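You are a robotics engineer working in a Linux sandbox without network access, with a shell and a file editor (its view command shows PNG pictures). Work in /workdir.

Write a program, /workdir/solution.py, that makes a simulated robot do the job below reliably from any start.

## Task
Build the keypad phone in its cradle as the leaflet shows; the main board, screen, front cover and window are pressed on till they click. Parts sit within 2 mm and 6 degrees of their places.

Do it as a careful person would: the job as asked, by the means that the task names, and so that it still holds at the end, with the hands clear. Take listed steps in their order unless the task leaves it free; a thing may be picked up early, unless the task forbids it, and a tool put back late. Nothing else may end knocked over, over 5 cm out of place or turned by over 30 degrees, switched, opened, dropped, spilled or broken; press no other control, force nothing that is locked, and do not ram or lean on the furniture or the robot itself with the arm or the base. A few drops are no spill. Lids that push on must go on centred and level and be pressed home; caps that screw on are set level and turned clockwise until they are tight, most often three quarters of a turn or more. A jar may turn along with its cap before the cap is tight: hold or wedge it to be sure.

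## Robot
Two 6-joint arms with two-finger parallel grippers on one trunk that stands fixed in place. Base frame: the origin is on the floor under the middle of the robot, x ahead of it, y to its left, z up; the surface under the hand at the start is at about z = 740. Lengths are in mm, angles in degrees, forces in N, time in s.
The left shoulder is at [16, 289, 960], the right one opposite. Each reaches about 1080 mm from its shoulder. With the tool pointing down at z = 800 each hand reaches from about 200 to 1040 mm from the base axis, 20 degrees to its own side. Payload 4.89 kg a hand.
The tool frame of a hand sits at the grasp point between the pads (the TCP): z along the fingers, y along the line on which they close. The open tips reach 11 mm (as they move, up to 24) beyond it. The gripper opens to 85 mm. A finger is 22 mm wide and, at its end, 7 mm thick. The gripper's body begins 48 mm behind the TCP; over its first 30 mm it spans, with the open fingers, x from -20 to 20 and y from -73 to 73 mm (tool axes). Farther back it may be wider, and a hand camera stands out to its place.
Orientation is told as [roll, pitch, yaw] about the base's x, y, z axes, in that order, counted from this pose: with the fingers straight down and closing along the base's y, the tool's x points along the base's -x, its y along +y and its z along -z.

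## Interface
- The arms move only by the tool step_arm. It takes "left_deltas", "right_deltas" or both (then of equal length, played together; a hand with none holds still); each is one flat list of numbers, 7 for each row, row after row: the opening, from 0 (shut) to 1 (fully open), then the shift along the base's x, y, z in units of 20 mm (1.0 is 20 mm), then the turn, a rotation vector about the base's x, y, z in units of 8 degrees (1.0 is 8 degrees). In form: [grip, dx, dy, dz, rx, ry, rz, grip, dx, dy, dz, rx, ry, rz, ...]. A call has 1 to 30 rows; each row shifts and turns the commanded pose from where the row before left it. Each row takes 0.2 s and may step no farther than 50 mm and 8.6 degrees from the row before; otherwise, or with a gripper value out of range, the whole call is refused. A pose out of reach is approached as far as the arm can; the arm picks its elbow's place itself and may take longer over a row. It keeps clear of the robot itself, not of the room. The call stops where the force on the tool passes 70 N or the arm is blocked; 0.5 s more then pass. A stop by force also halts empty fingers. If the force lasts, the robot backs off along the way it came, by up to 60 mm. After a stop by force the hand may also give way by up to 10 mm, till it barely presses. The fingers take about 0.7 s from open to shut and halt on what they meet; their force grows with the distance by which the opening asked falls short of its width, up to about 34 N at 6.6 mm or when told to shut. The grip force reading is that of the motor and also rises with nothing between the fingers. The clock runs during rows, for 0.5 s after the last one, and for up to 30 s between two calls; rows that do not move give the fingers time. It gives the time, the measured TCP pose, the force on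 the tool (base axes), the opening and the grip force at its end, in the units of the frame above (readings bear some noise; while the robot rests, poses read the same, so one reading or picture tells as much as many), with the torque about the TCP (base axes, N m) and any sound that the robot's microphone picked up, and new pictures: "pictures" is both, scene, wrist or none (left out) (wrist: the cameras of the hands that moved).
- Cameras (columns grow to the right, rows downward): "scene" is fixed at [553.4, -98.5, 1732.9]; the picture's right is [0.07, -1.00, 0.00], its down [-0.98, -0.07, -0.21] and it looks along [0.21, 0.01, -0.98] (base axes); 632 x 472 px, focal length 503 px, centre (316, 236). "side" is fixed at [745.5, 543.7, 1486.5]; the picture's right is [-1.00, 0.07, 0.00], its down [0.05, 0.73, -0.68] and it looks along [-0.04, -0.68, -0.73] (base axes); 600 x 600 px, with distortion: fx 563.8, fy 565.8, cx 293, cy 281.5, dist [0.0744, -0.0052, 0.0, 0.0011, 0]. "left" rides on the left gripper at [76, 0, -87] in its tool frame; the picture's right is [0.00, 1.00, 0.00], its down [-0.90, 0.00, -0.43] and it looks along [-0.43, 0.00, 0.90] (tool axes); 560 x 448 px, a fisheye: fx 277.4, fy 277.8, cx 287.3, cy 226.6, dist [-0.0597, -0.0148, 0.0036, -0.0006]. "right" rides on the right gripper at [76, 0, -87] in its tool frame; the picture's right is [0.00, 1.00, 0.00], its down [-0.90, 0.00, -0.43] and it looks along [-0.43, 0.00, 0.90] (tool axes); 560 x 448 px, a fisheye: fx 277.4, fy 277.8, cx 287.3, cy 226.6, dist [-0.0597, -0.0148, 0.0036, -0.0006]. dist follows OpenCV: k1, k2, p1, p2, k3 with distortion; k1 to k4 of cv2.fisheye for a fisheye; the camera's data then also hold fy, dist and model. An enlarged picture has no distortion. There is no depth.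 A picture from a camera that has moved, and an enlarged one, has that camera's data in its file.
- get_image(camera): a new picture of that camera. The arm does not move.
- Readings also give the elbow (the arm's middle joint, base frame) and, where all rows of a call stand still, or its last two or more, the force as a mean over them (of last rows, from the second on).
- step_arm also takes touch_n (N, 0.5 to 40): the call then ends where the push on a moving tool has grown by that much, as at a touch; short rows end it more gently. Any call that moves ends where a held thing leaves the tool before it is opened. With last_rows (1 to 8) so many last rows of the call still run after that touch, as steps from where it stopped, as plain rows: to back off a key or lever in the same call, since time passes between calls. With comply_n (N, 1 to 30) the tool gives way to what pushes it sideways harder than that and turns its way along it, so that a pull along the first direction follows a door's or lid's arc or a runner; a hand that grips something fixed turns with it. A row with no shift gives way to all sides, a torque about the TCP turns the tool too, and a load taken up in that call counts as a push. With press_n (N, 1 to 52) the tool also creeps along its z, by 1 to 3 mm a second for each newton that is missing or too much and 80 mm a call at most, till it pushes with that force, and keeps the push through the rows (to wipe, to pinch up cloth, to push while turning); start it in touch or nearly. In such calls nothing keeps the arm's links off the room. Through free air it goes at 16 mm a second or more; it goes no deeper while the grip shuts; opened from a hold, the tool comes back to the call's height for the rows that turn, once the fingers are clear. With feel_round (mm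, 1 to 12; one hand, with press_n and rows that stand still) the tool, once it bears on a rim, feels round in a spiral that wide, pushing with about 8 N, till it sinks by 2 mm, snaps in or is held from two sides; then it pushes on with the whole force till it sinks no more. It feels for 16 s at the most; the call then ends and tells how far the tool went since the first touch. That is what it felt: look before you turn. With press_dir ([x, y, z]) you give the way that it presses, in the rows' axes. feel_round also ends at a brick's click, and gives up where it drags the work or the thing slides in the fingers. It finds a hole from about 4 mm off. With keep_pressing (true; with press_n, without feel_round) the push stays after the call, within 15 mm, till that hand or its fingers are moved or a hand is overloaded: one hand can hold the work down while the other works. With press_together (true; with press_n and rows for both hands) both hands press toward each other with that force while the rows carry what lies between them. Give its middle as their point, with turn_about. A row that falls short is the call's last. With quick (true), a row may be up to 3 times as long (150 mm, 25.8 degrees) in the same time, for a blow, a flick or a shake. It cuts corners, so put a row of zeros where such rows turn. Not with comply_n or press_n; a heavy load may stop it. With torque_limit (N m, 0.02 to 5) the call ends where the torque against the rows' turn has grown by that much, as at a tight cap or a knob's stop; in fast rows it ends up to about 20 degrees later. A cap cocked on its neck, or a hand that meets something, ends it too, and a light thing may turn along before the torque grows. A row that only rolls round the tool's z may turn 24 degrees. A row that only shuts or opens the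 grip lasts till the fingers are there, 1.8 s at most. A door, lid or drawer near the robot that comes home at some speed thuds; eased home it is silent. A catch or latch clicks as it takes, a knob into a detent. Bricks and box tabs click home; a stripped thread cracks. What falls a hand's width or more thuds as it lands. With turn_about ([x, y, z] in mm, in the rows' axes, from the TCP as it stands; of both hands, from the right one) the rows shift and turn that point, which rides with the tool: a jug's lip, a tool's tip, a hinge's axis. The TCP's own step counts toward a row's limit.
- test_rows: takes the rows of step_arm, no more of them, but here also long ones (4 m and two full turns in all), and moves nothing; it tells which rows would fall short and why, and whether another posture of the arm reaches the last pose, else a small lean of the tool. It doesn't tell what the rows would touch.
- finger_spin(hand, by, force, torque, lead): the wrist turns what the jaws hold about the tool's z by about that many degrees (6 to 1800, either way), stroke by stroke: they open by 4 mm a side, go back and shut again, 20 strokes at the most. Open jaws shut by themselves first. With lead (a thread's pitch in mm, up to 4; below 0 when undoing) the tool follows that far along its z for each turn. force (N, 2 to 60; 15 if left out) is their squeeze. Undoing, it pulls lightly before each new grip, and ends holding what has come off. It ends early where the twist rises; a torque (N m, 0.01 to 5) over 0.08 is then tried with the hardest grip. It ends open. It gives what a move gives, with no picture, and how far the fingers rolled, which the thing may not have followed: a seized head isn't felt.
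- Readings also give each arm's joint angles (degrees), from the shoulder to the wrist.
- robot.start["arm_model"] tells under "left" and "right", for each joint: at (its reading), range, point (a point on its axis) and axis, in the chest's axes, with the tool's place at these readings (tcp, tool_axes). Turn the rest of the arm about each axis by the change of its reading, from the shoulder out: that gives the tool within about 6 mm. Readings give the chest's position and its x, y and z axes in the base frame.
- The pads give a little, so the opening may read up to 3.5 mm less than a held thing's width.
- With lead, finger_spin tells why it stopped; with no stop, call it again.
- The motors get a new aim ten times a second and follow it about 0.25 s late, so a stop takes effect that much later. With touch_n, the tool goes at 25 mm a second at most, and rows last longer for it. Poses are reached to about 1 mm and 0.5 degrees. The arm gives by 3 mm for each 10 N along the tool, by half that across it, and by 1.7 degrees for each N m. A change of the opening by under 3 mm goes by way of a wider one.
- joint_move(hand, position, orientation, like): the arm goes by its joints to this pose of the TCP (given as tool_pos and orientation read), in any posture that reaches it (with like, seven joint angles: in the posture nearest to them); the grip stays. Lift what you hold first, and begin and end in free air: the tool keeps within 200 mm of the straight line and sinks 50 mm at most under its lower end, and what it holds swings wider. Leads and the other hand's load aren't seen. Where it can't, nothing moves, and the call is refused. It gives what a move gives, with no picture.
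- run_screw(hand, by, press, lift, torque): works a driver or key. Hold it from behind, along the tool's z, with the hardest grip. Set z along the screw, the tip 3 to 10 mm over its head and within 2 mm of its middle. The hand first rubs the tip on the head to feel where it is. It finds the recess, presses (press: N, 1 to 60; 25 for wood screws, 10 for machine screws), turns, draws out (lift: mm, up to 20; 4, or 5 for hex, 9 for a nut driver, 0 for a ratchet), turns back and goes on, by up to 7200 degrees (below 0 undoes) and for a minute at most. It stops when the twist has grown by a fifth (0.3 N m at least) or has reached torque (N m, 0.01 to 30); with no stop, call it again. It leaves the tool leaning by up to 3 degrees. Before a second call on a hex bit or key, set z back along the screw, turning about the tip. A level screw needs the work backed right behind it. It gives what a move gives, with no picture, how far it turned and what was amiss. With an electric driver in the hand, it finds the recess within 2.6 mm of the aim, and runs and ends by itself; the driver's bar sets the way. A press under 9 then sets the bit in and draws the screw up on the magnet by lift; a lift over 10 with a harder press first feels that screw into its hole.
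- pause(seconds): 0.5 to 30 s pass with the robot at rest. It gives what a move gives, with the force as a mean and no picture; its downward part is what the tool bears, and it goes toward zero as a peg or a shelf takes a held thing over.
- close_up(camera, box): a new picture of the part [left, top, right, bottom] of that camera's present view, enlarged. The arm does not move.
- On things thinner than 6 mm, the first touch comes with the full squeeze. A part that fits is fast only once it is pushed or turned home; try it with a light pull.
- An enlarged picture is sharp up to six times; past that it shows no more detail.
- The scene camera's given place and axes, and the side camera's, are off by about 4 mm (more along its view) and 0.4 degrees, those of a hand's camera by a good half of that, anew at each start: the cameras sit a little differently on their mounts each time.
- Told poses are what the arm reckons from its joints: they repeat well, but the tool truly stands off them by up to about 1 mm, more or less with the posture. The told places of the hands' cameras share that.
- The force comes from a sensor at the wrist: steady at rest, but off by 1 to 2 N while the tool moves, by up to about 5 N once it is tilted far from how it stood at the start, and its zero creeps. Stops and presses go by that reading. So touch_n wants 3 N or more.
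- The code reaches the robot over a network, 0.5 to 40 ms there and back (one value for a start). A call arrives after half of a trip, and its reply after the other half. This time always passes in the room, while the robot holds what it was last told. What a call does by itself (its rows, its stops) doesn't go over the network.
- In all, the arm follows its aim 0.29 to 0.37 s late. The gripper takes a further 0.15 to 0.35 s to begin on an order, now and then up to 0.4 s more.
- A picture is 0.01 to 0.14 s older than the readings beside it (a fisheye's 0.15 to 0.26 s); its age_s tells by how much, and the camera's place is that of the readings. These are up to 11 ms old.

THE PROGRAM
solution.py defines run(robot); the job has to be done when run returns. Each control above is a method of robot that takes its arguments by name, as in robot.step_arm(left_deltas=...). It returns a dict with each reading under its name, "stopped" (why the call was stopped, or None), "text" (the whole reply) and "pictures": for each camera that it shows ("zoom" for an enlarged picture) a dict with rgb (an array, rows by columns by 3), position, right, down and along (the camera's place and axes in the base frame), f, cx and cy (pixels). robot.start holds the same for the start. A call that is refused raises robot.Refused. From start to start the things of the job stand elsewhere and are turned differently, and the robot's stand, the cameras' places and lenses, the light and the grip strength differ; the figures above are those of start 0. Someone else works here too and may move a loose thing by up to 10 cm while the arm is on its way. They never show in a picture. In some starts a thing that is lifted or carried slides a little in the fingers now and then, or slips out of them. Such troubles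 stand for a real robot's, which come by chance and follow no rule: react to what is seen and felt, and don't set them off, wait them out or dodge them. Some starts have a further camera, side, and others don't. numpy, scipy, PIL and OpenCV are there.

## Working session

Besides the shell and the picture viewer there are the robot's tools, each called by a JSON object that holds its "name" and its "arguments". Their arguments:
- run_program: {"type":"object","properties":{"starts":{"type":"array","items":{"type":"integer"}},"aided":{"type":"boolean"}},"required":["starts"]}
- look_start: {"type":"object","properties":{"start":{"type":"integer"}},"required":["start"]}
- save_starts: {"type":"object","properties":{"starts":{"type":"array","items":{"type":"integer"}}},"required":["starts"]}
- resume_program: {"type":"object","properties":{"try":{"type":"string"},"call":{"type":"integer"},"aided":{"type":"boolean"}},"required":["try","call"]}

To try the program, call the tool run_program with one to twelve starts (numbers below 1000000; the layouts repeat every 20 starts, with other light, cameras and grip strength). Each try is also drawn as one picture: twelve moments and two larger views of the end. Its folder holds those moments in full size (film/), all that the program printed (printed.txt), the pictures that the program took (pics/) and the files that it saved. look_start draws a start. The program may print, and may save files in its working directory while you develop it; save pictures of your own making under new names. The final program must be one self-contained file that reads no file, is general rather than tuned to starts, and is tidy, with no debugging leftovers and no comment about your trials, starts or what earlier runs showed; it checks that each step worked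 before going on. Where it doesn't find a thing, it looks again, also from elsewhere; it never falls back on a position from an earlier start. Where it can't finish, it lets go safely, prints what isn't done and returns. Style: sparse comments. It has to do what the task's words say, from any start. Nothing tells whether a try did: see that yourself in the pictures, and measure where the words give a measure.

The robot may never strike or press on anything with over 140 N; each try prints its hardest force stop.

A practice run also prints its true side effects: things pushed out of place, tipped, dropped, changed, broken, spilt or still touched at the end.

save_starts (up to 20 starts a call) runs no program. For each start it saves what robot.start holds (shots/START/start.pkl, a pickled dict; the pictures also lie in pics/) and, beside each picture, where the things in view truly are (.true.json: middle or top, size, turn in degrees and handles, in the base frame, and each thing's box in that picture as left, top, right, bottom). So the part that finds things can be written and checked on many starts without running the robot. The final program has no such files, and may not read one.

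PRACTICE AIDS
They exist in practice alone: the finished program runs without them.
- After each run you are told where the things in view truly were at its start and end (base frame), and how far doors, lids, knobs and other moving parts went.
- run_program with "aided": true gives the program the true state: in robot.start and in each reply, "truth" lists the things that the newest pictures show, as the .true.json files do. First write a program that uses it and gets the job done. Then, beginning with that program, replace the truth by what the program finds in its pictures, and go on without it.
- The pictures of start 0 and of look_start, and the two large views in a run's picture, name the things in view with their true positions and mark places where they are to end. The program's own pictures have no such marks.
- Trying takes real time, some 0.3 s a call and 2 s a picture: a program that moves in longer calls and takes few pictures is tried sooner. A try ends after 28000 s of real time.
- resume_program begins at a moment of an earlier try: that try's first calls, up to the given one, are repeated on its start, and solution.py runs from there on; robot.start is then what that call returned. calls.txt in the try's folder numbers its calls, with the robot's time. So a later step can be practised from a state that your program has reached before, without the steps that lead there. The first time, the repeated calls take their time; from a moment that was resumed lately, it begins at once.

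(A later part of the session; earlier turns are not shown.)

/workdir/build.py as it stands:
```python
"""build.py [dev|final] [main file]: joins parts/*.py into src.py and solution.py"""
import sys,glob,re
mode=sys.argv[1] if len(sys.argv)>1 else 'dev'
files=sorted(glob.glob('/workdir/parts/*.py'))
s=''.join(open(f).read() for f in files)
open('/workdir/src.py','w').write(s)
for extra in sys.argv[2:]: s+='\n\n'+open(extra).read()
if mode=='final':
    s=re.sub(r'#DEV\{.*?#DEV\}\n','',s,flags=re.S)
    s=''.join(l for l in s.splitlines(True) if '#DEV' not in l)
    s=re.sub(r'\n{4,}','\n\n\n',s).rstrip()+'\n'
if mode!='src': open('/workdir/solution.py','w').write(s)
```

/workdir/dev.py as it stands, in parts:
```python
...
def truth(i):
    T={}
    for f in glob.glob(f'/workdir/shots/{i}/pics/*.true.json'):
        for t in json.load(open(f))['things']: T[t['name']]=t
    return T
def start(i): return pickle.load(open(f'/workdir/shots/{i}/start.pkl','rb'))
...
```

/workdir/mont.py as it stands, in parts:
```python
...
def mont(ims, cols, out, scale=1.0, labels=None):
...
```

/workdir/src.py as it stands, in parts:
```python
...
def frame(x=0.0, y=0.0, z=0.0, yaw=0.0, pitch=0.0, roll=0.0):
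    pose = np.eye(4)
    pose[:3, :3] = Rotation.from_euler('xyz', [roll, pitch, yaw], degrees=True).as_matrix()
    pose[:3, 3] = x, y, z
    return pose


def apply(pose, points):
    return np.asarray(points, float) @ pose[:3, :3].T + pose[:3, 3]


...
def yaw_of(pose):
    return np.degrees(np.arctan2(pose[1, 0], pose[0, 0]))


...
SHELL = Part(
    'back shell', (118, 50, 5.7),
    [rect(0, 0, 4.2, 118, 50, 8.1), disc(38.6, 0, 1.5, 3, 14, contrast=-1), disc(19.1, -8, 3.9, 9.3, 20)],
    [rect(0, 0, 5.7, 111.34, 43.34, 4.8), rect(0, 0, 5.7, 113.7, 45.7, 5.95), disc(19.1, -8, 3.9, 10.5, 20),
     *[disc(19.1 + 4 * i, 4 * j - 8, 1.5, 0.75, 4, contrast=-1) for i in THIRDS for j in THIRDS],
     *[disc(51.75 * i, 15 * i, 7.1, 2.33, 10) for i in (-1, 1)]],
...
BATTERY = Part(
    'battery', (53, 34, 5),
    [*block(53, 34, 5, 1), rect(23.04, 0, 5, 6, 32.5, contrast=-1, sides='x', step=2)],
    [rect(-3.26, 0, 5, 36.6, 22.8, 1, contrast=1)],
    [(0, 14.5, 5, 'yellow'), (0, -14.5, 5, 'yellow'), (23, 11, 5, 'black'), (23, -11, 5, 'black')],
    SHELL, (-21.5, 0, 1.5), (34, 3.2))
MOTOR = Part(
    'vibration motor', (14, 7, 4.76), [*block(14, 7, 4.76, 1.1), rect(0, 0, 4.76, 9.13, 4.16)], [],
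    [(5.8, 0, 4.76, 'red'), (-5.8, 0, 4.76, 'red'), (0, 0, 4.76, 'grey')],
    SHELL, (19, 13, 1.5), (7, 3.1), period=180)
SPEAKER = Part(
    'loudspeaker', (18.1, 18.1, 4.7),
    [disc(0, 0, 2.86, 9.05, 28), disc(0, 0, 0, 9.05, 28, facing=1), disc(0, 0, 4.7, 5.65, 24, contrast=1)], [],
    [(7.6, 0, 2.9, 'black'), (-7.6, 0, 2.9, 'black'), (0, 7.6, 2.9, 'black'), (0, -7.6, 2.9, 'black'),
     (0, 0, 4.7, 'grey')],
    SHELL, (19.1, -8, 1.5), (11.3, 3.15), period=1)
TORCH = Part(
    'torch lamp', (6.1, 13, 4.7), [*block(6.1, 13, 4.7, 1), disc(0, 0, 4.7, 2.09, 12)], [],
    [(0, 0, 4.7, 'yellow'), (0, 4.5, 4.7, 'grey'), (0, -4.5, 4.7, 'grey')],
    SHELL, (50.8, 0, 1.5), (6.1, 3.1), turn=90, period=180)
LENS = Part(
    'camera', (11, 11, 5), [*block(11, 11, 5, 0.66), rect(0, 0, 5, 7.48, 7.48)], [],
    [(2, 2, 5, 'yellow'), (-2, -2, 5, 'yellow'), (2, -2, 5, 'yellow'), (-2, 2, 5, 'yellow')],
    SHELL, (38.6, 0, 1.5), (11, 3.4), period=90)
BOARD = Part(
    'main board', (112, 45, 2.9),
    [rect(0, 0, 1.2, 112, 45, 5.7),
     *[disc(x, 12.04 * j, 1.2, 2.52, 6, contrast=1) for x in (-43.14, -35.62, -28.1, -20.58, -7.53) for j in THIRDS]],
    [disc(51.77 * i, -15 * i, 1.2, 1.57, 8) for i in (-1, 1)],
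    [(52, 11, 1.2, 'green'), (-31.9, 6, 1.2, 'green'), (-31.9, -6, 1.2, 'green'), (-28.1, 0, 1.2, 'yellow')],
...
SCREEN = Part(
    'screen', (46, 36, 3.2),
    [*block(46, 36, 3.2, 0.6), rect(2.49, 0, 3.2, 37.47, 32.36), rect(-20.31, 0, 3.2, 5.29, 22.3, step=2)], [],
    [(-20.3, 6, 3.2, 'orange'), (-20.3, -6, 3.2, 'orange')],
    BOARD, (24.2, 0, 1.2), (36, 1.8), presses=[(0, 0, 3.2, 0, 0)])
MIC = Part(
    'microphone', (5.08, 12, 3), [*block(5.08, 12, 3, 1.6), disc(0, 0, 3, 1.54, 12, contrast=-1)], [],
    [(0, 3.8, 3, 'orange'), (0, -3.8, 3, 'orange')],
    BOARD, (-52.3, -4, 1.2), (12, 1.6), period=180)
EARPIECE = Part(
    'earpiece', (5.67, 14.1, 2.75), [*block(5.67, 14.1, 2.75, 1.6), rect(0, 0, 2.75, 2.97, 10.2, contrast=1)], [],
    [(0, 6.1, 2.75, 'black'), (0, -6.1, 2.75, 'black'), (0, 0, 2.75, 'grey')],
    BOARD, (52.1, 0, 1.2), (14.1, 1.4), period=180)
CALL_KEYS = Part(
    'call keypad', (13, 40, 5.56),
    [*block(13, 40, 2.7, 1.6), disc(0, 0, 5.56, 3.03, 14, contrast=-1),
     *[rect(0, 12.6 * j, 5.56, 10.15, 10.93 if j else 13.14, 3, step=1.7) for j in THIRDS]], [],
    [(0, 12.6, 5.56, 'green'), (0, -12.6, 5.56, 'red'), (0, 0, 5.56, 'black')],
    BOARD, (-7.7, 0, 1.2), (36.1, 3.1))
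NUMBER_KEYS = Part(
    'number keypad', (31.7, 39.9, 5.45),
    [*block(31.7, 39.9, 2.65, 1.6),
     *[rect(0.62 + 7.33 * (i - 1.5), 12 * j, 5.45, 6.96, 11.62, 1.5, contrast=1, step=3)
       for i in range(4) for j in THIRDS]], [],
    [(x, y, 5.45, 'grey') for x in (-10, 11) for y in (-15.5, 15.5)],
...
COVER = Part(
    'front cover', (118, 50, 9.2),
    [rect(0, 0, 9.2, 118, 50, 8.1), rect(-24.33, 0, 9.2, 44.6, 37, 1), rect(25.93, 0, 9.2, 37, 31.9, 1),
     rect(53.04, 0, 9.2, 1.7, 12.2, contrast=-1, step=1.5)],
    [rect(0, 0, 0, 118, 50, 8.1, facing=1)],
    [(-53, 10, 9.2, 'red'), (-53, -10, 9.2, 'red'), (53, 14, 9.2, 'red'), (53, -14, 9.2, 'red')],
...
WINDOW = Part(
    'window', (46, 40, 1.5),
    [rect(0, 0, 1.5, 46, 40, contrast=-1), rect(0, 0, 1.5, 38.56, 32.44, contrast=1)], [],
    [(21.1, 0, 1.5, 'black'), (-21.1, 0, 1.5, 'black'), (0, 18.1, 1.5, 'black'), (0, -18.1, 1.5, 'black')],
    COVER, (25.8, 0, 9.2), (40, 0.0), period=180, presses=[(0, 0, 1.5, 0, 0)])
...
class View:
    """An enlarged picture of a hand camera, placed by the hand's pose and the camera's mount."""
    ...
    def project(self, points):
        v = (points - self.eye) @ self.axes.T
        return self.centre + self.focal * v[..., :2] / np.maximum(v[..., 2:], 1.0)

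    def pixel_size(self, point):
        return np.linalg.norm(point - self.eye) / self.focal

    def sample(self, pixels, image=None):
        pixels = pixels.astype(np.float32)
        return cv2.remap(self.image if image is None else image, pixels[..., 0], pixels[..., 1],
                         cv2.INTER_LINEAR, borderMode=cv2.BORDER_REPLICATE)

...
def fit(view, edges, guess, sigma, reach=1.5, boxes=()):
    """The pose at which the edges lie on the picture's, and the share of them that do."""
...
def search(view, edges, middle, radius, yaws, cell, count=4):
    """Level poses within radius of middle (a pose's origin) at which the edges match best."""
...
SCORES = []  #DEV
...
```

```bash
cd /workdir && cat off.py t1.py x_collect.py dev.py mont.py
```

```text
import importlib,pickle,sys,time
import numpy as np,cv2
import src
from src import *
from mont import mont
np.set_printoptions(suppress=True,linewidth=200,precision=2)
def hand_of(m): return frame(*m['tp'],m['to'][2],m['to'][1],m['to'][0])
def view_of(m,mount=np.zeros(6)): return View(m,hand_of(m),m['w'],mount)
def draw(view,items,scale=1.,boxes=()):
    im=cv2.resize(np.clip(view.image,0,255).astype(np.uint8)[:,:,::-1],None,fx=scale,fy=scale,interpolation=cv2.INTER_CUBIC)
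    for edges,pose in items:
        e,P,N=facing_edges(view,edges,pose); ok=view.shows(P,boxes)
        for u in view.project(P[ok]): cv2.circle(im,tuple(int(v) for v in np.round(((u+.5)*scale-.5)*16)),14,(255,0,255),-1,cv2.LINE_AA,4)
    return im
def six(T):
    e=Rotation.from_matrix(T[:3,:3]).as_euler('xyz',degrees=True); return np.r_[T[:3,3],e[::-1]]
from off import *
for run,sets,c in (('006_start3',dict(left=range(0,10),right=range(85,91)),(693,11)),('005_start0',dict(left=range(0,9),right=range(82,89)),(788,-98))):
  M=pickle.load(open(f'runs/{run}/meta.pkl','rb'))
  for h,I in sets.items():
    for opt in (0,.5,1):
        V=[]
        off=np.mean([np.array(M[i]['position'])-apply(hand_of(M[i]),CAMERA) for i in I],0)
        for i in I:
            m=dict(M[i]); d=np.array(m['position'])-apply(hand_of(m),CAMERA)-off; m['tp']=m['tp']+opt*d; V.append(view_of(m))
        P=[]
        for v in V:
            g=search(v,CRADLE.outline,np.array([*c,752.]),15,np.arange(-96,-83,2),1.)[0]
            p,q=fit(v,CRADLE.edges,g,(5,5,5,3,1,1),3); P.append(p)
        x=np.zeros(10); g=level(P[0])
        ms=[match_edges(v,CRADLE.edges,p,.4) for v,p in zip(V,P)]
        def errors(x):
            out=[]
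            for v,m in zip(V,ms): v.set_mount(x[4:]); out.append(edge_errors(v,m,g@frame(*x[:4])))
            return np.concatenate(out)
        for s in (3,1,.3): x=improve(errors,x,np.array([9,9,9,9,3,3,.01,.4,.4,.4]),s)
        errors(x); T=g@frame(*x[:4]); D=np.array([six(between(T,fit(v,CRADLE.edges,T,(5,5,5,3,1,1))[0])) for v in V])
        print(run,h,opt,six(T)[:4],x[4:],'sd',D.std(0))
def run(robot):
    L,R=Arm(robot,'left'),Arm(robot,'right')
    T={t['name']:t for t in robot.start['truth']}
    try:
        R.move(frame(430,-470,980,-90))
        for arm in (L,R):
            for y in (110,330)[::arm.side]:
                y*=arm.side
                arm.move(frame(690,y+36*arm.side,1000,90*arm.side))
                for x in (580,800):
                    TAG[0]=f'tile {x} {y}'; arm.look(around(np.array([x,y,750.]),190))
            if arm is L:
                c=(np.array(T['slim battery']['centre'])+T['main board']['centre'])/2
                L.move(frame(c[0]-20,c[1]+60,900,90)); TAG[0]=f'fine {c[0]} {c[1]}'; L.look(around(c,85))
                L.move(frame(430,470,980,90))
    finally: dump()
import json, glob, numpy as np, pickle, cv2
from mont import mont
def truth(i):
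    T={}
    for f in glob.glob(f'/workdir/shots/{i}/pics/*.true.json'):
        for t in json.load(open(f))['things']: T[t['name']]=t
    return T
def start(i): return pickle.load(open(f'/workdir/shots/{i}/start.pkl','rb'))
def proj(c,P):
    v=(np.asarray(P,float)-c['position'])@np.array([c['right'],c['down'],c['along']]).T
    x,y,z=v[...,0],v[...,1],v[...,2]; m=c.get('model'); fy=c.get('fy',c['f'])
    if m=='fisheye':
        r=np.hypot(x,y)+1e-9; th=np.arctan2(r,z); k=c['dist']; td=th*(1+k[0]*th**2+k[1]*th**4+k[2]*th**6+k[3]*th**8); a,b=td*x/r,td*y/r
    else:
        a,b=x/z,y/z
        if m:
            k=c['dist']; r2=a*a+b*b; s=1+k[0]*r2+k[1]*r2*r2+k[4]*r2**3
            a,b=a*s+2*k[2]*a*b+k[3]*(r2+2*a*a),b*s+k[2]*(r2+2*b*b)+2*k[3]*a*b
    return np.stack([c['cx']+c['f']*a,c['cy']+fy*b],-1)
def ortho(c,x0,x1,y0,y1,z,res):
    X,Y=np.meshgrid(np.arange(x1,x0,-res),np.arange(y1,y0,-res),indexing='ij')
    U=proj(c,np.stack([X,Y,np.full_like(X,z,dtype=float)],-1)).astype(np.float32)
    return cv2.remap(c['rgb'],U[...,0],U[...,1],cv2.INTER_LINEAR)
import sys, cv2, numpy as np
def mont(ims, cols, out, scale=1.0, labels=None):
    ims=[cv2.imread(i) if isinstance(i,str) else i for i in ims]
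    if scale!=1: ims=[cv2.resize(i,None,fx=scale,fy=scale,interpolation=cv2.INTER_CUBIC if scale>1 else cv2.INTER_AREA) for i in ims]
    h=max(i.shape[0] for i in ims); w=max(i.shape[1] for i in ims)
    rows=(len(ims)+cols-1)//cols
    M=np.zeros((h*rows,w*cols,3),np.uint8)
    for k,i in enumerate(ims):
        if i.ndim==2: i=cv2.cvtColor(i,cv2.COLOR_GRAY2BGR)
        i=i.copy()
        if labels: cv2.putText(i,str(labels[k]),(3,14),0,0.45,(0,255,255),1)
        M[k//cols*h:k//cols*h+i.shape[0],k%cols*w:k%cols*w+i.shape[1]]=i
    cv2.imwrite(out,M)
if __name__=='__main__':
    mont(sys.argv[4:],int(sys.argv[2]),sys.argv[1],float(sys.argv[3]),labels=[s.split('/')[-1] for s in sys.argv[4:]])
```

```bash
cd /workdir && python3 -c "
from dev import *
T=truth(0)
for k,t in T.items(): print(k,{a:b for a,b in t.items() if a not in('name',)})
"; ls runs; ls runs/008_start0; cat x_move.py
```

```text
back shell {'centre': [677.0, -52.0, 745.0], 'size': [118.0, 50.0, 11.0], 'yaw': 163.0, 'tilt': 0, 'foot_top_z': [740.0, 751.0], 'box': [170, 207, 205, 273]}
slim battery {'centre': [809.0, 106.0, 754.0], 'size': [53.0, 34.0, 5.0], 'yaw': -114.0, 'tilt': 0, 'foot_top_z': [751.0, 756.0], 'box': [265, 299, 300, 322]}
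round loudspeaker {'centre': [770.0, 166.0, 754.0], 'size': [18.0, 18.0, 5.0], 'yaw': -114.0, 'tilt': 0, 'foot_top_z': [751.0, 756.0], 'box': [311, 289, 322, 299]}
vibration motor {'centre': [754.0, 131.0, 754.0], 'size': [14.0, 7.0, 5.0], 'yaw': -114.0, 'tilt': 0, 'foot_top_z': [751.0, 756.0]}
square camera {'centre': [738.0, 95.0, 754.0], 'size': [11.0, 11.0, 5.0], 'yaw': -114.0, 'tilt': 0, 'foot_top_z': [751.0, 756.0]}
torch lamp {'centre': [724.0, 186.0, 754.0], 'size': [6.0, 13.0, 5.0], 'yaw': -114.0, 'tilt': 0, 'foot_top_z': [751.0, 756.0]}
earpiece {'centre': [709.0, 152.0, 753.0], 'size': [6.0, 14.0, 3.0], 'yaw': -114.0, 'tilt': 0, 'foot_top_z': [751.0, 754.0]}
microphone {'centre': [692.0, 115.0, 753.0], 'size': [5.0, 12.0, 3.0], 'yaw': -114.0, 'tilt': 0, 'foot_top_z': [751.0, 754.0]}
number keypad {'centre': [775.0, -223.0, 754.0], 'size': [32.0, 40.0, 6.0], 'yaw': -102.0, 'tilt': 0, 'foot_top_z': [751.0, 757.0], 'box': [112, 276, 127, 295]}
call keypad {'centre': [833.0, -314.0, 754.0], 'size': [13.0, 40.0, 6.0], 'yaw': -102.0, 'tilt': 0, 'foot_top_z': [751.0, 757.0], 'box': [95, 294, 103, 308]}
main board {'centre': [651.0, 178.0, 752.0], 'size': [112.0, 45.0, 3.0], 'yaw': -114.0, 'tilt': 0, 'foot_top_z': [751.0, 754.0], 'box': [290, 205, 366, 255]}
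small screen {'centre': [847.0, -246.0, 753.0], 'size': [46.0, 36.0, 3.0], 'yaw': -102.0, 'tilt': 0, 'foot_top_z': [751.0, 754.0], 'box': [112, 301, 132, 319]}
front cover {'centre': [645.0, -251.0, 749.0], 'size': [118.0, 50.0, 10.0], 'yaw': 16.0, 'tilt': 0, 'foot_top_z': [744.0, 754.0], 'box': [74, 192, 113, 257]}
screen window {'centre': [761.0, -289.0, 752.0], 'size': [46.0, 40.0, 2.0], 'yaw': -102.0, 'tilt': 0, 'foot_top_z': [751.0, 752.0], 'box': [86, 266, 105, 287]}
small parts board {'centre': [729.0, 143.0, 745.0], 'size': [140.0, 250.0, 11.0], 'yaw': -114.0, 'tilt': 0, 'foot_top_z': [740.0, 751.0], 'box': [240, 189, 376, 328]}
button cap {'centre': [688.0, 365.0, 756.0], 'size': [10.0, 10.0, 10.0], 'yaw': -90.0, 'tilt': 0, 'foot_top_z': [751.0, 761.0], 'box': [428, 247, 436, 255]}
002_start0
003_start11
004_start0
005_start0
006_start3
007_start3
008_start0
008_start1
008_start2
008_start3
008_start4
008_start5
008_start6
008_start7
008_start8
008_start9
009_start9
010_start9
011_start3
012_start9
013_start9
014_start3
calls.txt
film
film.png
pics
printed.txt
shots.pkl
solution.py
def run(robot):
    L=Arm(robot,'left'); c=np.array([693,11,752.]); T=[None]
    L.aim=np.round(L.aim,1)
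    def go(aims,**k): L.play([np.round(a,1) for a in aims],**k)
    def line(a,b,n): return list(np.linspace(a,b,n+1)[1:])
    home=np.array([693,70,820,90,0,0.]); go(line(L.aim,home,16)+[home])
    def see():
        v=L.look(around(c,85)); v.hand=frame(*L.measured); v.axes_in_hand=v.axes@v.hand[:3,:3]; v.set_mount(np.zeros(6))
        if T[0] is None: T[0]=search(v,CRADLE.outline,c,15,np.arange(-96,-83,2),1.)[0]
        T[0],q=fit(v,CRADLE.edges,level(T[0]),(5,5,5,3,.01,.01),3)
        return L.measured[:3]-T[0][:3,3]+c
    last=[see()]
    def test(name,rot,v,rest):
        a=L.aim.copy(); a[:3]=L.measured[:3]; A=frame(*a); B=A@frame(0,0,0,*rot); C=B@frame(*v); D=C.copy(); D[:3,:3]=A[:3,:3]; F=D@frame(*(-np.array(v)))
        go([numbers(x) for P in (B,C,D,F) for x in [P]*(1+rest)]+([] if rest else [numbers(F)]))
        t=see(); log('TEST',name,rot,v,rest,'want',(F-A)[:3,3],'got',t-last[0],'err',t-last[0]-(F-A)[:3,3]); last[0]=t
    for rest in (0,1):
        for rot,v in (((6,0,0),(4,0,0)),((6,0,0),(0,4,0)),((6,0,0),(-3,0,0)),((6,0,0),(3,-3,0)),((6,0,0),(-2,-1,0)),((0,4,0),(6,0,0)),((0,4,0),(-6,0,0)),((0,4,0),(3,0,0)),((0,0,4),(0,0,6)),((0,4,0),(0,0,6)),((0,0,0),(4,0,0)),((0,0,0),(0,4,0))): test('d',rot,v,rest)
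    for n,st in ((4,1),(4,-1),(2,2),(2,-2),(1,4),(1,-4),(8,.5),(8,-.5),(6,1),(6,-1)):
        a=L.aim.copy(); a[:3]=L.measured[:3]; b=a+[0,0,n*st,0,0,0]; go(line(a,b,n)+[b]); t=see(); log('TEST z',n,st,t-last[0]); last[0]=t
```

View /workdir/start0/pics/000_scene.png

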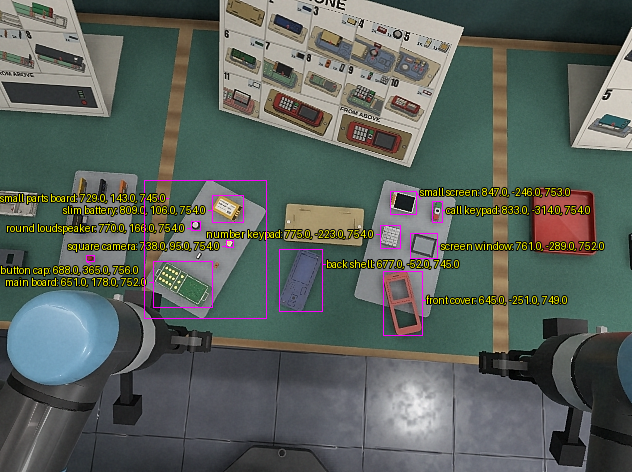

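```bash
cd /workdir && python3 build.py src && cat >> off.py <<'E'
def shots(run):
    S=pickle.load(open(f'/workdir/runs/{run}/shots.pkl','rb'))
    for m in S: m['rgb']=cv2.imdecode(m['png'],1)
    return S
def sview(m,mount=None): return View(m,m['hand'],m['w'],m['mount'] if mount is None else mount)
E
python3 -c "
from off import *
S=shots('008_start0')
mont([m['rgb'][:,:,::-1] for m in S],3,'v/a.png',0.8,[m['tag'] for m in S])
for m in S: print(m['tag'],m['box'],m['rgb'].shape,m['f'])
"
```

```text
tile 580 110 [218, 3, 486, 271] (560, 560, 3) 222.9
tile 800 110 [87, 3, 355, 271] (560, 560, 3) 223.7
tile 580 330 [218, 3, 486, 271] (560, 560, 3) 222.9
tile 800 330 [87, 3, 356, 271] (560, 560, 3) 223.3
fine 730.0 142.0 [166, 23, 367, 224] (560, 560, 3) 516.3
tile 580 -330 [87, 3, 355, 272] (560, 560, 3) 223.7
tile 800 -330 [218, 3, 486, 271] (560, 560, 3) 222.9
tile 580 -110 [88, 3, 356, 271] (560, 560, 3) 223.3
tile 800 -110 [218, 3, 487, 272] (560, 560, 3) 222.9
```

View /workdir/v/a.png

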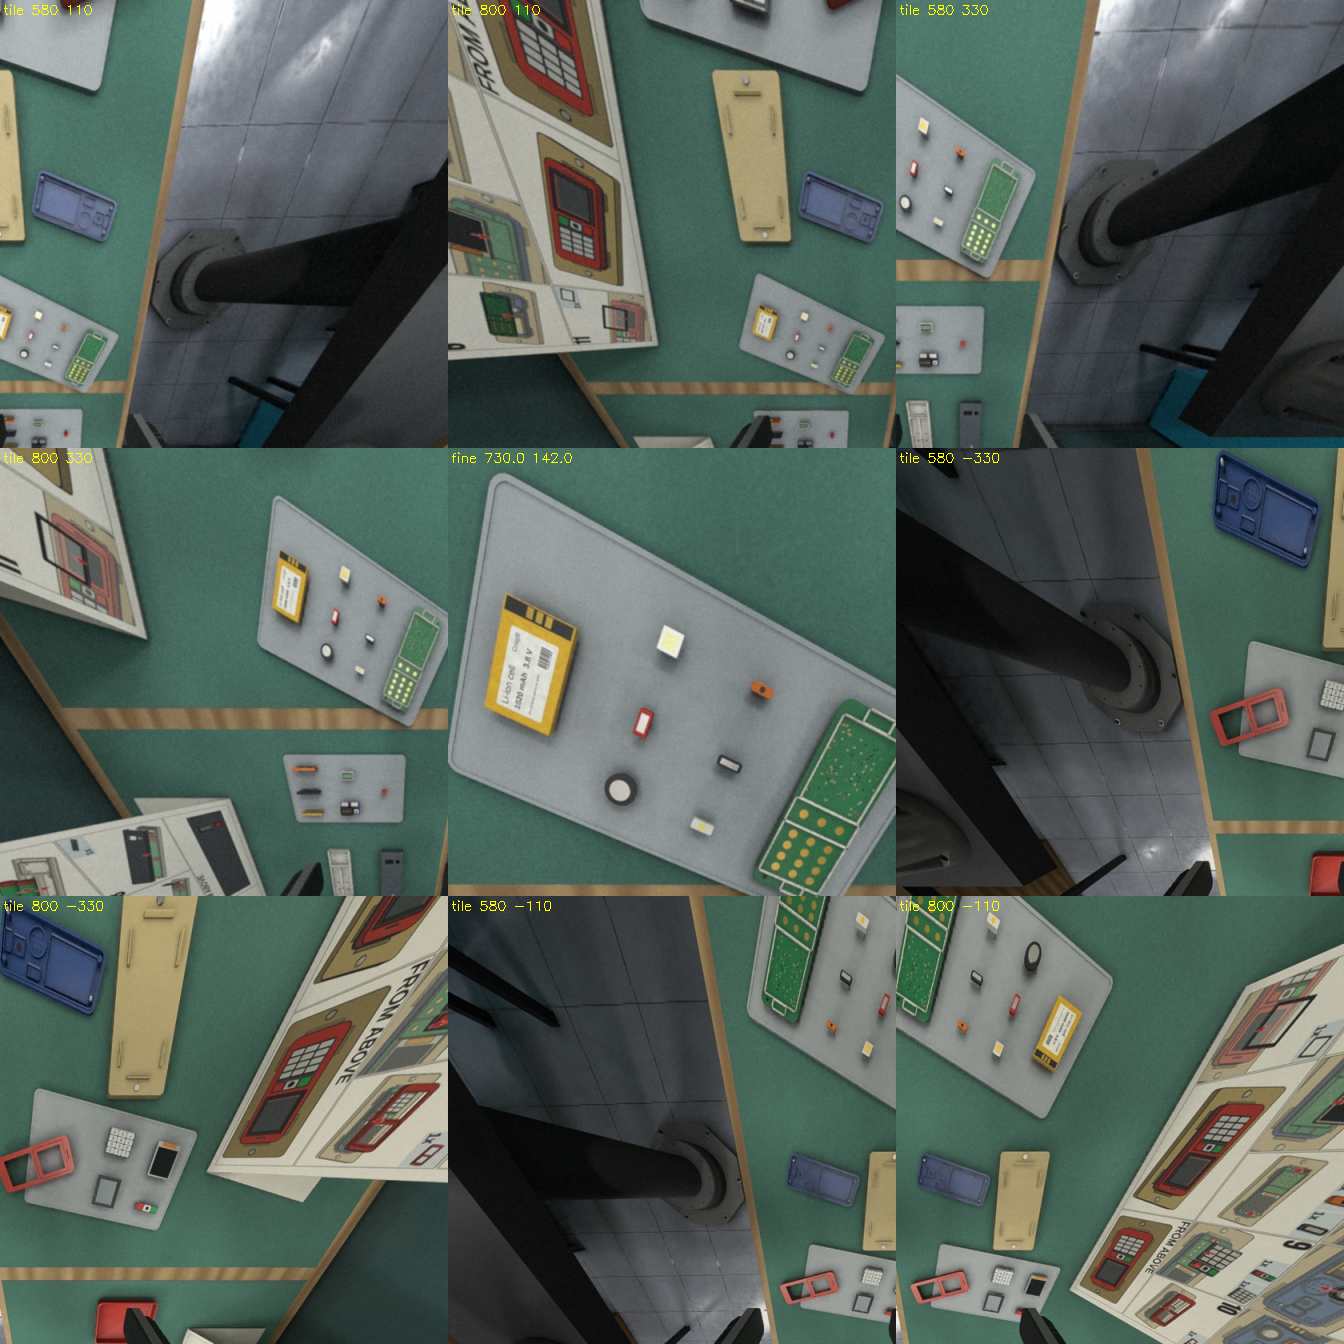

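```bash
cd /workdir && python3 -c "
from dev import *
ims=[]
for i in range(20):
    s=start(i); c=s['pictures']['scene']; print(i,np.round(c['position']),np.round(c['along'],2),c['rgb'].shape,round(c['f']),c.get('model'),list(s['pictures']), s['pictures']['left']['rgb'].shape, s['pictures']['left'].get('model'), round(s['pictures']['left']['f']), s['left_tool_pos'], s['right_tool_pos'])
    ims.append(c['rgb'][:,:,::-1])
mont(ims,5,'v/a.png',0.5,list(range(20)))
"
```

```text
0 [ 553.  -98. 1733.] [ 0.21  0.01 -0.98] (472, 632, 3) 503 None ['scene', 'right', 'left', 'side'] (448, 560, 3) fisheye 277 [548.5, 115.4, 1030.0] [549.2, -363.4, 1068.4]
1 [ 755.  -60. 1789.] [-0.13 -0.06 -0.99] (472, 632, 3) 483 None ['scene', 'right', 'left', 'side'] (448, 560, 3) fisheye 277 [538.0, 156.5, 1082.2] [655.3, -321.3, 1008.6]
2 [ 448.  -54. 1730.] [ 0.13  0.01 -0.99] (472, 632, 3) 529 None ['scene', 'right', 'left', 'side'] (448, 560, 3) fisheye 277 [647.9, 276.7, 1044.8] [617.3, -303.1, 1070.3]
3 [ 313.   50. 1716.] [ 0.31 -0.02 -0.95] (472, 632, 3) 626 None ['scene', 'right', 'left', 'side'] (448, 560, 3) fisheye 277 [628.7, 341.5, 1001.5] [641.2, -237.0, 1006.0]
4 [  59.  616. 1113.] [ 0.63 -0.72 -0.29] (472, 632, 3) 648 None ['scene', 'right', 'left', 'side'] (448, 560, 3) fisheye 277 [662.5, 283.9, 1033.5] [510.9, -230.6, 1048.4]
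5 [ 219.  -61. 1710.] [ 0.37  0.01 -0.93] (472, 632, 3) 614 None ['scene', 'right', 'left', 'side'] (448, 560, 3) fisheye 277 [538.9, 154.7, 1019.0] [536.9, -322.6, 1005.3]
6 [ 227.  113. 1714.] [ 0.33 -0.08 -0.94] (472, 632, 3) 598 None ['scene', 'right', 'left', 'side'] (448, 560, 3) fisheye 277 [583.3, 288.5, 1077.7] [642.3, -218.0, 1083.5]
7 [ 170.  516. 1053.] [ 0.56 -0.78 -0.26] (472, 632, 3) 648 None ['scene', 'right', 'left', 'side'] (448, 560, 3) fisheye 277 [551.2, 103.5, 991.9] [615.4, -326.9, 1052.9]
8 [ 502. -171. 1723.] [ 0.19  0.21 -0.96] (472, 632, 3) 571 None ['scene', 'right', 'left', 'side'] (448, 560, 3) fisheye 277 [543.6, 137.5, 978.7] [634.7, -284.6, 997.5]
9 [ 555. -201. 1692.] [ 0.11  0.21 -0.97] (472, 632, 3) 528 None ['scene', 'right', 'left', 'side'] (448, 560, 3) fisheye 277 [669.6, 278.0, 1078.7] [527.9, -188.1, 1087.4]
10 [ 530.  130. 1742.] [ 0.09 -0.03 -1.  ] (472, 632, 3) 471 None ['scene', 'right', 'left', 'side'] (448, 560, 3) fisheye 277 [514.9, 368.0, 995.0] [546.2, -124.5, 1017.9]
11 [ 214.  770. 1039.] [ 0.51 -0.83 -0.22] (472, 632, 3) 644 None ['scene', 'right', 'left', 'side'] (448, 560, 3) fisheye 277 [659.1, 290.7, 1044.3] [577.1, -235.9, 1072.2]
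12 [ 568.  -69. 1748.] [ 0.19  0.17 -0.97] (472, 632, 3) 580 None ['scene', 'right', 'left', 'side'] (448, 560, 3) fisheye 277 [606.5, 362.6, 997.7] [587.0, -165.1, 1063.9]
13 [ 368.  179. 1704.] [ 0.32 -0.11 -0.94] (472, 632, 3) 633 None ['scene', 'right', 'left', 'side'] (448, 560, 3) fisheye 277 [668.8, 341.4, 1024.6] [580.3, -221.9, 1053.4]
14 [ 5.860e+02 -1.000e+00  1.742e+03] [ 0.11  0.03 -0.99] (472, 632, 3) 494 None ['scene', 'right', 'left', 'side'] (448, 560, 3) fisheye 277 [516.4, 218.1, 1059.4] [634.6, -260.4, 1065.8]
15 [ 308. -102. 1700.] [ 0.35  0.15 -0.92] (472, 632, 3) 639 None ['scene', 'right', 'left', 'side'] (448, 560, 3) fisheye 277 [535.8, 294.7, 1041.4] [635.1, -190.8, 1058.2]
16 [ 960.  734. 1820.] [-0.27 -0.56 -0.79] (472, 632, 3) 633 None ['scene', 'right', 'left', 'side'] (448, 560, 3) fisheye 277 [673.0, 359.5, 1034.3] [617.5, -282.0, 1069.6]
17 [ 382.   96. 1710.] [ 0.35  0.01 -0.94] (472, 632, 3) 573 None ['scene', 'right', 'left', 'side'] (448, 560, 3) fisheye 277 [626.4, 406.1, 994.8] [546.2, -126.0, 1082.0]
18 [ 571.  143. 1723.] [ 0.2  -0.1  -0.97] (472, 632, 3) 511 None ['scene', 'right', 'left', 'side'] (448, 560, 3) fisheye 277 [651.2, 353.9, 995.0] [593.8, -228.2, 1067.7]
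19 [ 597.  125. 1744.] [ 0.14 -0.07 -0.99] (472, 632, 3) 490 None ['scene', 'right', 'left', 'side'] (448, 560, 3) fisheye 277 [645.4, 315.3, 988.6] [529.1, -184.2, 1078.9]
```

View /workdir/v/a.png

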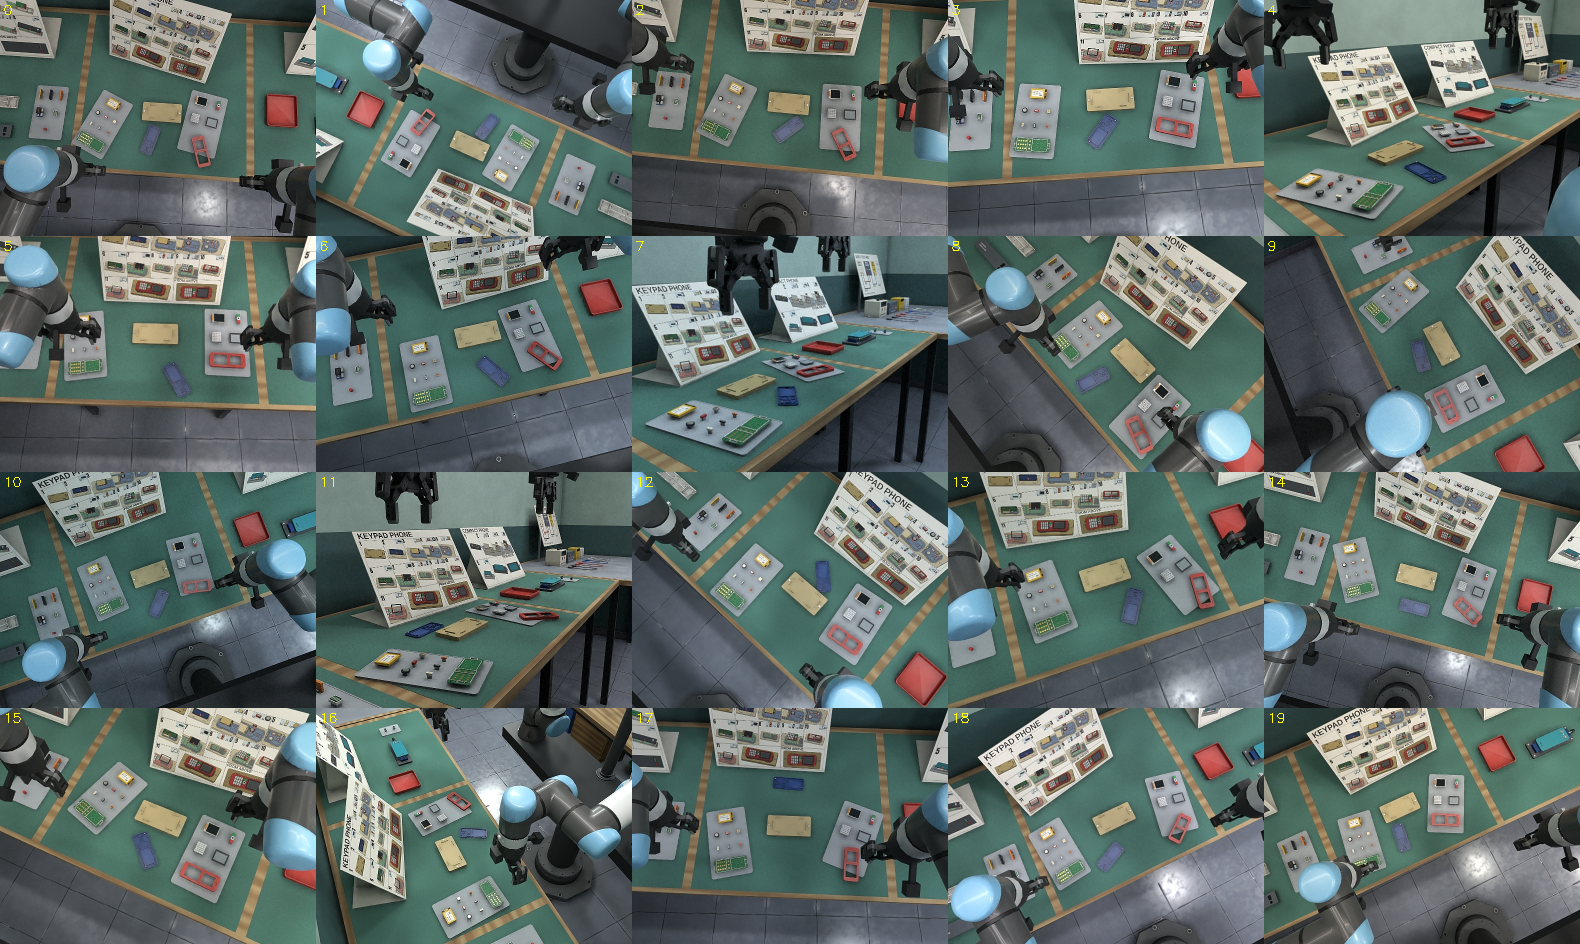

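```bash
cd /workdir && python3 -c "
from off import *
import dev
S=shots('008_start0'); L=dev.start(0)['pictures']['left']
K=np.array([[L['f'],0,L['cx']],[0,L['fy'],L['cy']],[0,0,1]]); D=np.array(L['dist'])
for m in S[:5]:
    b=m['box']; t=np.linspace(0,1,21)
    C=np.array([[b[0],b[1]],[b[2],b[1]],[b[0],b[3]],[b[2],b[3]]],float)
    U=cv2.fisheye.undistortPoints(C[None],K,D)[0]
    print(b,'window',np.array([-m['cx'],-m['cy'],560-m['cx'],560-m['cy']])/m['f'],'corners',U.ravel(), np.dot(m['along'],L['along']))
import pickle
M=pickle.load(open('runs/005_start0/meta.pkl','rb')); print(M[0].keys()); print({m['rgb'].shape for m in M})
"; grep -h close_up runs/00[2-4]*/calls.txt | head -20
```

```text
[218, 3, 486, 271] window [-0.37 -2.14  2.15  0.37] corners [-0.37 -1.18  1.77 -1.99 -0.26  0.17  0.93  0.21] 0.81223378
[87, 3, 355, 271] window [-2.14 -2.14  0.36  0.36] corners [-1.81 -2.02  0.36 -1.18 -0.95  0.21  0.25  0.17] 0.81227697
[218, 3, 486, 271] window [-0.37 -2.14  2.15  0.37] corners [-0.37 -1.18  1.77 -1.99 -0.26  0.17  0.93  0.21] 0.81514357
[87, 3, 356, 271] window [-2.14 -2.14  0.36  0.36] corners [-1.81 -2.02  0.36 -1.18 -0.95  0.21  0.26  0.17] 0.81501012
[166, 23, 367, 224] window [-0.67 -1.09  0.41 -0.01] corners [-0.65 -1.09  0.4  -1.01 -0.47 -0.01  0.3  -0.01] 0.8157089900000001
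dict_keys(['position', 'right', 'down', 'along', 'f', 'cx', 'cy', 'age_s', 'rgb', 'tag', 'tp', 'to', 'w', 'hand', 'box'])
{(560, 560, 3)}
1 0.1 s close_up
2 0.1 s close_up
3 0.1 s close_up
4 0.2 s close_up
5 0.2 s close_up
6 0.3 s close_up
7 0.3 s close_up
8 0.3 s close_up
9 0.4 s close_up
10 0.4 s close_up
7 5.6 s close_up
8 5.7 s close_up
10 6.7 s close_up
11 6.8 s close_up
14 8.7 s close_up
```

```bash
cd /workdir && cat >> off.py <<'E'
TN={'back shell':SHELL,'slim battery':BATTERY,'round loudspeaker':SPEAKER,'vibration motor':MOTOR,'square camera':LENS,'torch lamp':TORCH,'earpiece':EARPIECE,'microphone':MIC,'number keypad':NUMBER_KEYS,'call keypad':CALL_KEYS,'main board':BOARD,'small screen':SCREEN,'front cover':COVER,'screen window':WINDOW}
def tposes(i):
    import dev
    return {TN[k]:frame(*t['centre'][:2],t['foot_top_z'][0],t['yaw']) for k,t in dev.truth(i%20).items() if k in TN}
E
cat > t2.py <<'E'
from off import *
import collections
C=collections.defaultdict(list)
for i in range(10):
    S=shots(f'008_start{i}'); T=tposes(i); V=[sview(m) for m in S]; cs=[np.array([float(v) for v in m['tag'].split()[1:]]) for m in S]
    for p,t in T.items():
        k=4 if p.small else min((k for k in range(9) if k!=4),key=lambda k:np.abs(cs[k]-t[:2,3]).max())
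        v=V[k]; cell=max(.5,v.pixel_size(t[:3,3])*.8)
        g=search(v,p.outline,t[:3,3],10,yaw_of(t)+np.arange(-4,5,2),cell,1)
        if not g: print(i,p.name,'none'); continue
        f,q=fit(v,p.outline,g[0],(3,3,.5,3,.01,.01),2)
        col=v.sample(v.project(apply(f,[c[:3] for c in p.colours]))[None])[0]
        for c,rgb in zip(p.colours,col): C[p.name,c[3]].append(rgb)
        C[p.name,'Q'].append([SCORES[-1],q,np.linalg.norm((f-t)[:2,3])])
for k,v in C.items():
    v=np.array(v)
    if k[1]=='Q': print(k,'score',v[:,0].min().round(2),np.median(v[:,0]).round(2),'agree',v[:,1].min().round(2),np.median(v[:,1]).round(2),'dist',v[:,2].max().round(1))
    else:
        h=cv2.cvtColor((v[None]/255).astype(np.float32),cv2.COLOR_RGB2HSV)[0]; h[:,0]=(h[:,0]+60)%360-60
        print('   ',k,'H',np.percentile(h[:,0],[0,10,50,90,100]).round(),'S',np.percentile(h[:,1],[0,10,50,90,100]),'V',np.percentile(h[:,2],[0,10,50,90,100]))
E
python3 t2.py
```

```text
    ('back shell', 'blue') H [220. 221. 223. 226. 226.] S [0.27 0.3  0.42 0.53 0.6 ] V [0.38 0.41 0.48 0.6  0.62]
('back shell', 'Q') score 0.49 0.6 agree 0.65 0.87 dist 5.5
    ('battery', 'yellow') H [41. 42. 43. 46. 48.] S [0.49 0.52 0.58 0.62 0.63] V [0.67 0.69 0.72 0.76 0.78]
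    ('battery', 'black') H [30. 35. 39. 45. 50.] S [0.11 0.13 0.29 0.47 0.5 ] V [0.24 0.24 0.29 0.31 0.32]
('battery', 'Q') score 0.74 0.77 agree 0.78 0.95 dist 6.4
    ('loudspeaker', 'black') H [-53.  -2. 103. 209. 297.] S [0.01 0.01 0.04 0.07 0.09] V [0.21 0.22 0.25 0.27 0.28]
    ('loudspeaker', 'grey') H [ 29.  37.  44. 146. 156.] S [0.02 0.02 0.05 0.08 0.09] V [0.71 0.76 0.83 0.88 0.88]
('loudspeaker', 'Q') score 0.86 0.89 agree 0.87 0.9 dist 4.8
    ('vibration motor', 'red') H [3. 3. 3. 4. 4.] S [0.63 0.64 0.66 0.68 0.69] V [0.6  0.63 0.67 0.7  0.72]
    ('vibration motor', 'grey') H [ 27.  32.  39. 150. 150.] S [0.01 0.01 0.04 0.07 0.09] V [0.75 0.8  0.87 0.93 0.93]
('vibration motor', 'Q') score 0.87 0.9 agree 0.86 0.96 dist 6.3
    ('camera', 'yellow') H [43. 45. 51. 62. 65.] S [0.23 0.27 0.44 0.52 0.59] V [0.87 0.88 0.95 1.   1.  ]
('camera', 'Q') score 0.79 0.85 agree 0.45 0.78 dist 6.9
    ('torch lamp', 'yellow') H [49. 50. 52. 54. 56.] S [0.52 0.55 0.64 0.73 0.75] V [0.74 0.75 0.79 0.86 0.86]
    ('torch lamp', 'grey') H [ 42.  44.  60. 141. 143.] S [0.02 0.03 0.05 0.08 0.09] V [0.72 0.73 0.78 0.85 0.87]
('torch lamp', 'Q') score 0.83 0.85 agree 0.71 0.81 dist 5.0
    ('earpiece', 'black') H [  0.  17. 131. 198. 202.] S [0.01 0.01 0.03 0.1  0.12] V [0.19 0.21 0.23 0.25 0.28]
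    ('earpiece', 'grey') H [ 29.  36.  48. 145. 156.] S [0.02 0.02 0.05 0.07 0.08] V [0.61 0.67 0.76 0.83 0.84]
('earpiece', 'Q') score 0.78 0.82 agree 1.0 1.0 dist 5.1
    ('microphone', 'orange') H [23. 24. 25. 25. 26.] S [0.7  0.7  0.72 0.74 0.75] V [0.68 0.69 0.76 0.8  0.8 ]
('microphone', 'Q') score 0.78 0.84 agree 0.83 0.92 dist 6.3
    ('number keypad', 'grey') H [ 18.  40. 190. 210. 215.] S [0.01 0.01 0.04 0.05 0.11] V [0.64 0.69 0.77 0.86 0.94]
('number keypad', 'Q') score 0.37 0.4 agree 0.56 0.68 dist 4.2
    ('call keypad', 'green') H [131. 132. 135. 139. 141.] S [0.45 0.47 0.52 0.62 0.64] V [0.59 0.6  0.64 0.67 0.7 ]
    ('call keypad', 'red') H [-0.  1.  3.  4.  4.] S [0.52 0.52 0.6  0.69 0.7 ] V [0.73 0.74 0.79 0.82 0.83]
    ('call keypad', 'black') H [ 31.  53. 168. 211. 211.] S [0.02 0.03 0.05 0.08 0.14] V [0.25 0.26 0.34 0.45 0.45]
('call keypad', 'Q') score 0.6 0.68 agree 0.75 0.81 dist 3.5
    ('main board', 'green') H [103. 123. 139. 142. 157.] S [0.2  0.25 0.44 0.57 0.58] V [0.36 0.38 0.42 0.47 0.52]
    ('main board', 'yellow') H [ 50.  53.  68. 104. 105.] S [0.36 0.38 0.39 0.43 0.44] V [0.4  0.4  0.53 0.7  0.72]
('main board', 'Q') score 0.44 0.6 agree 0.66 0.87 dist 6.2
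    ('screen', 'orange') H [27. 27. 29. 32. 32.] S [0.36 0.37 0.54 0.67 0.74] V [0.65 0.71 0.75 0.8  0.81]
('screen', 'Q') score 0.67 0.74 agree 0.69 0.8 dist 4.1
    ('front cover', 'red') H [-3.  2.  4.  5.  7.] S [0.38 0.46 0.55 0.65 0.68] V [0.58 0.61 0.71 0.8  0.83]
('front cover', 'Q') score 0.76 0.8 agree 0.91 0.99 dist 4.1
    ('window', 'black') H [-13.  49. 197. 215. 249.] S [0.01 0.02 0.05 0.11 0.14] V [0.26 0.27 0.31 0.37 0.41]
('window', 'Q') score 0.61 0.65 agree 0.56 0.65 dist 4.1
```

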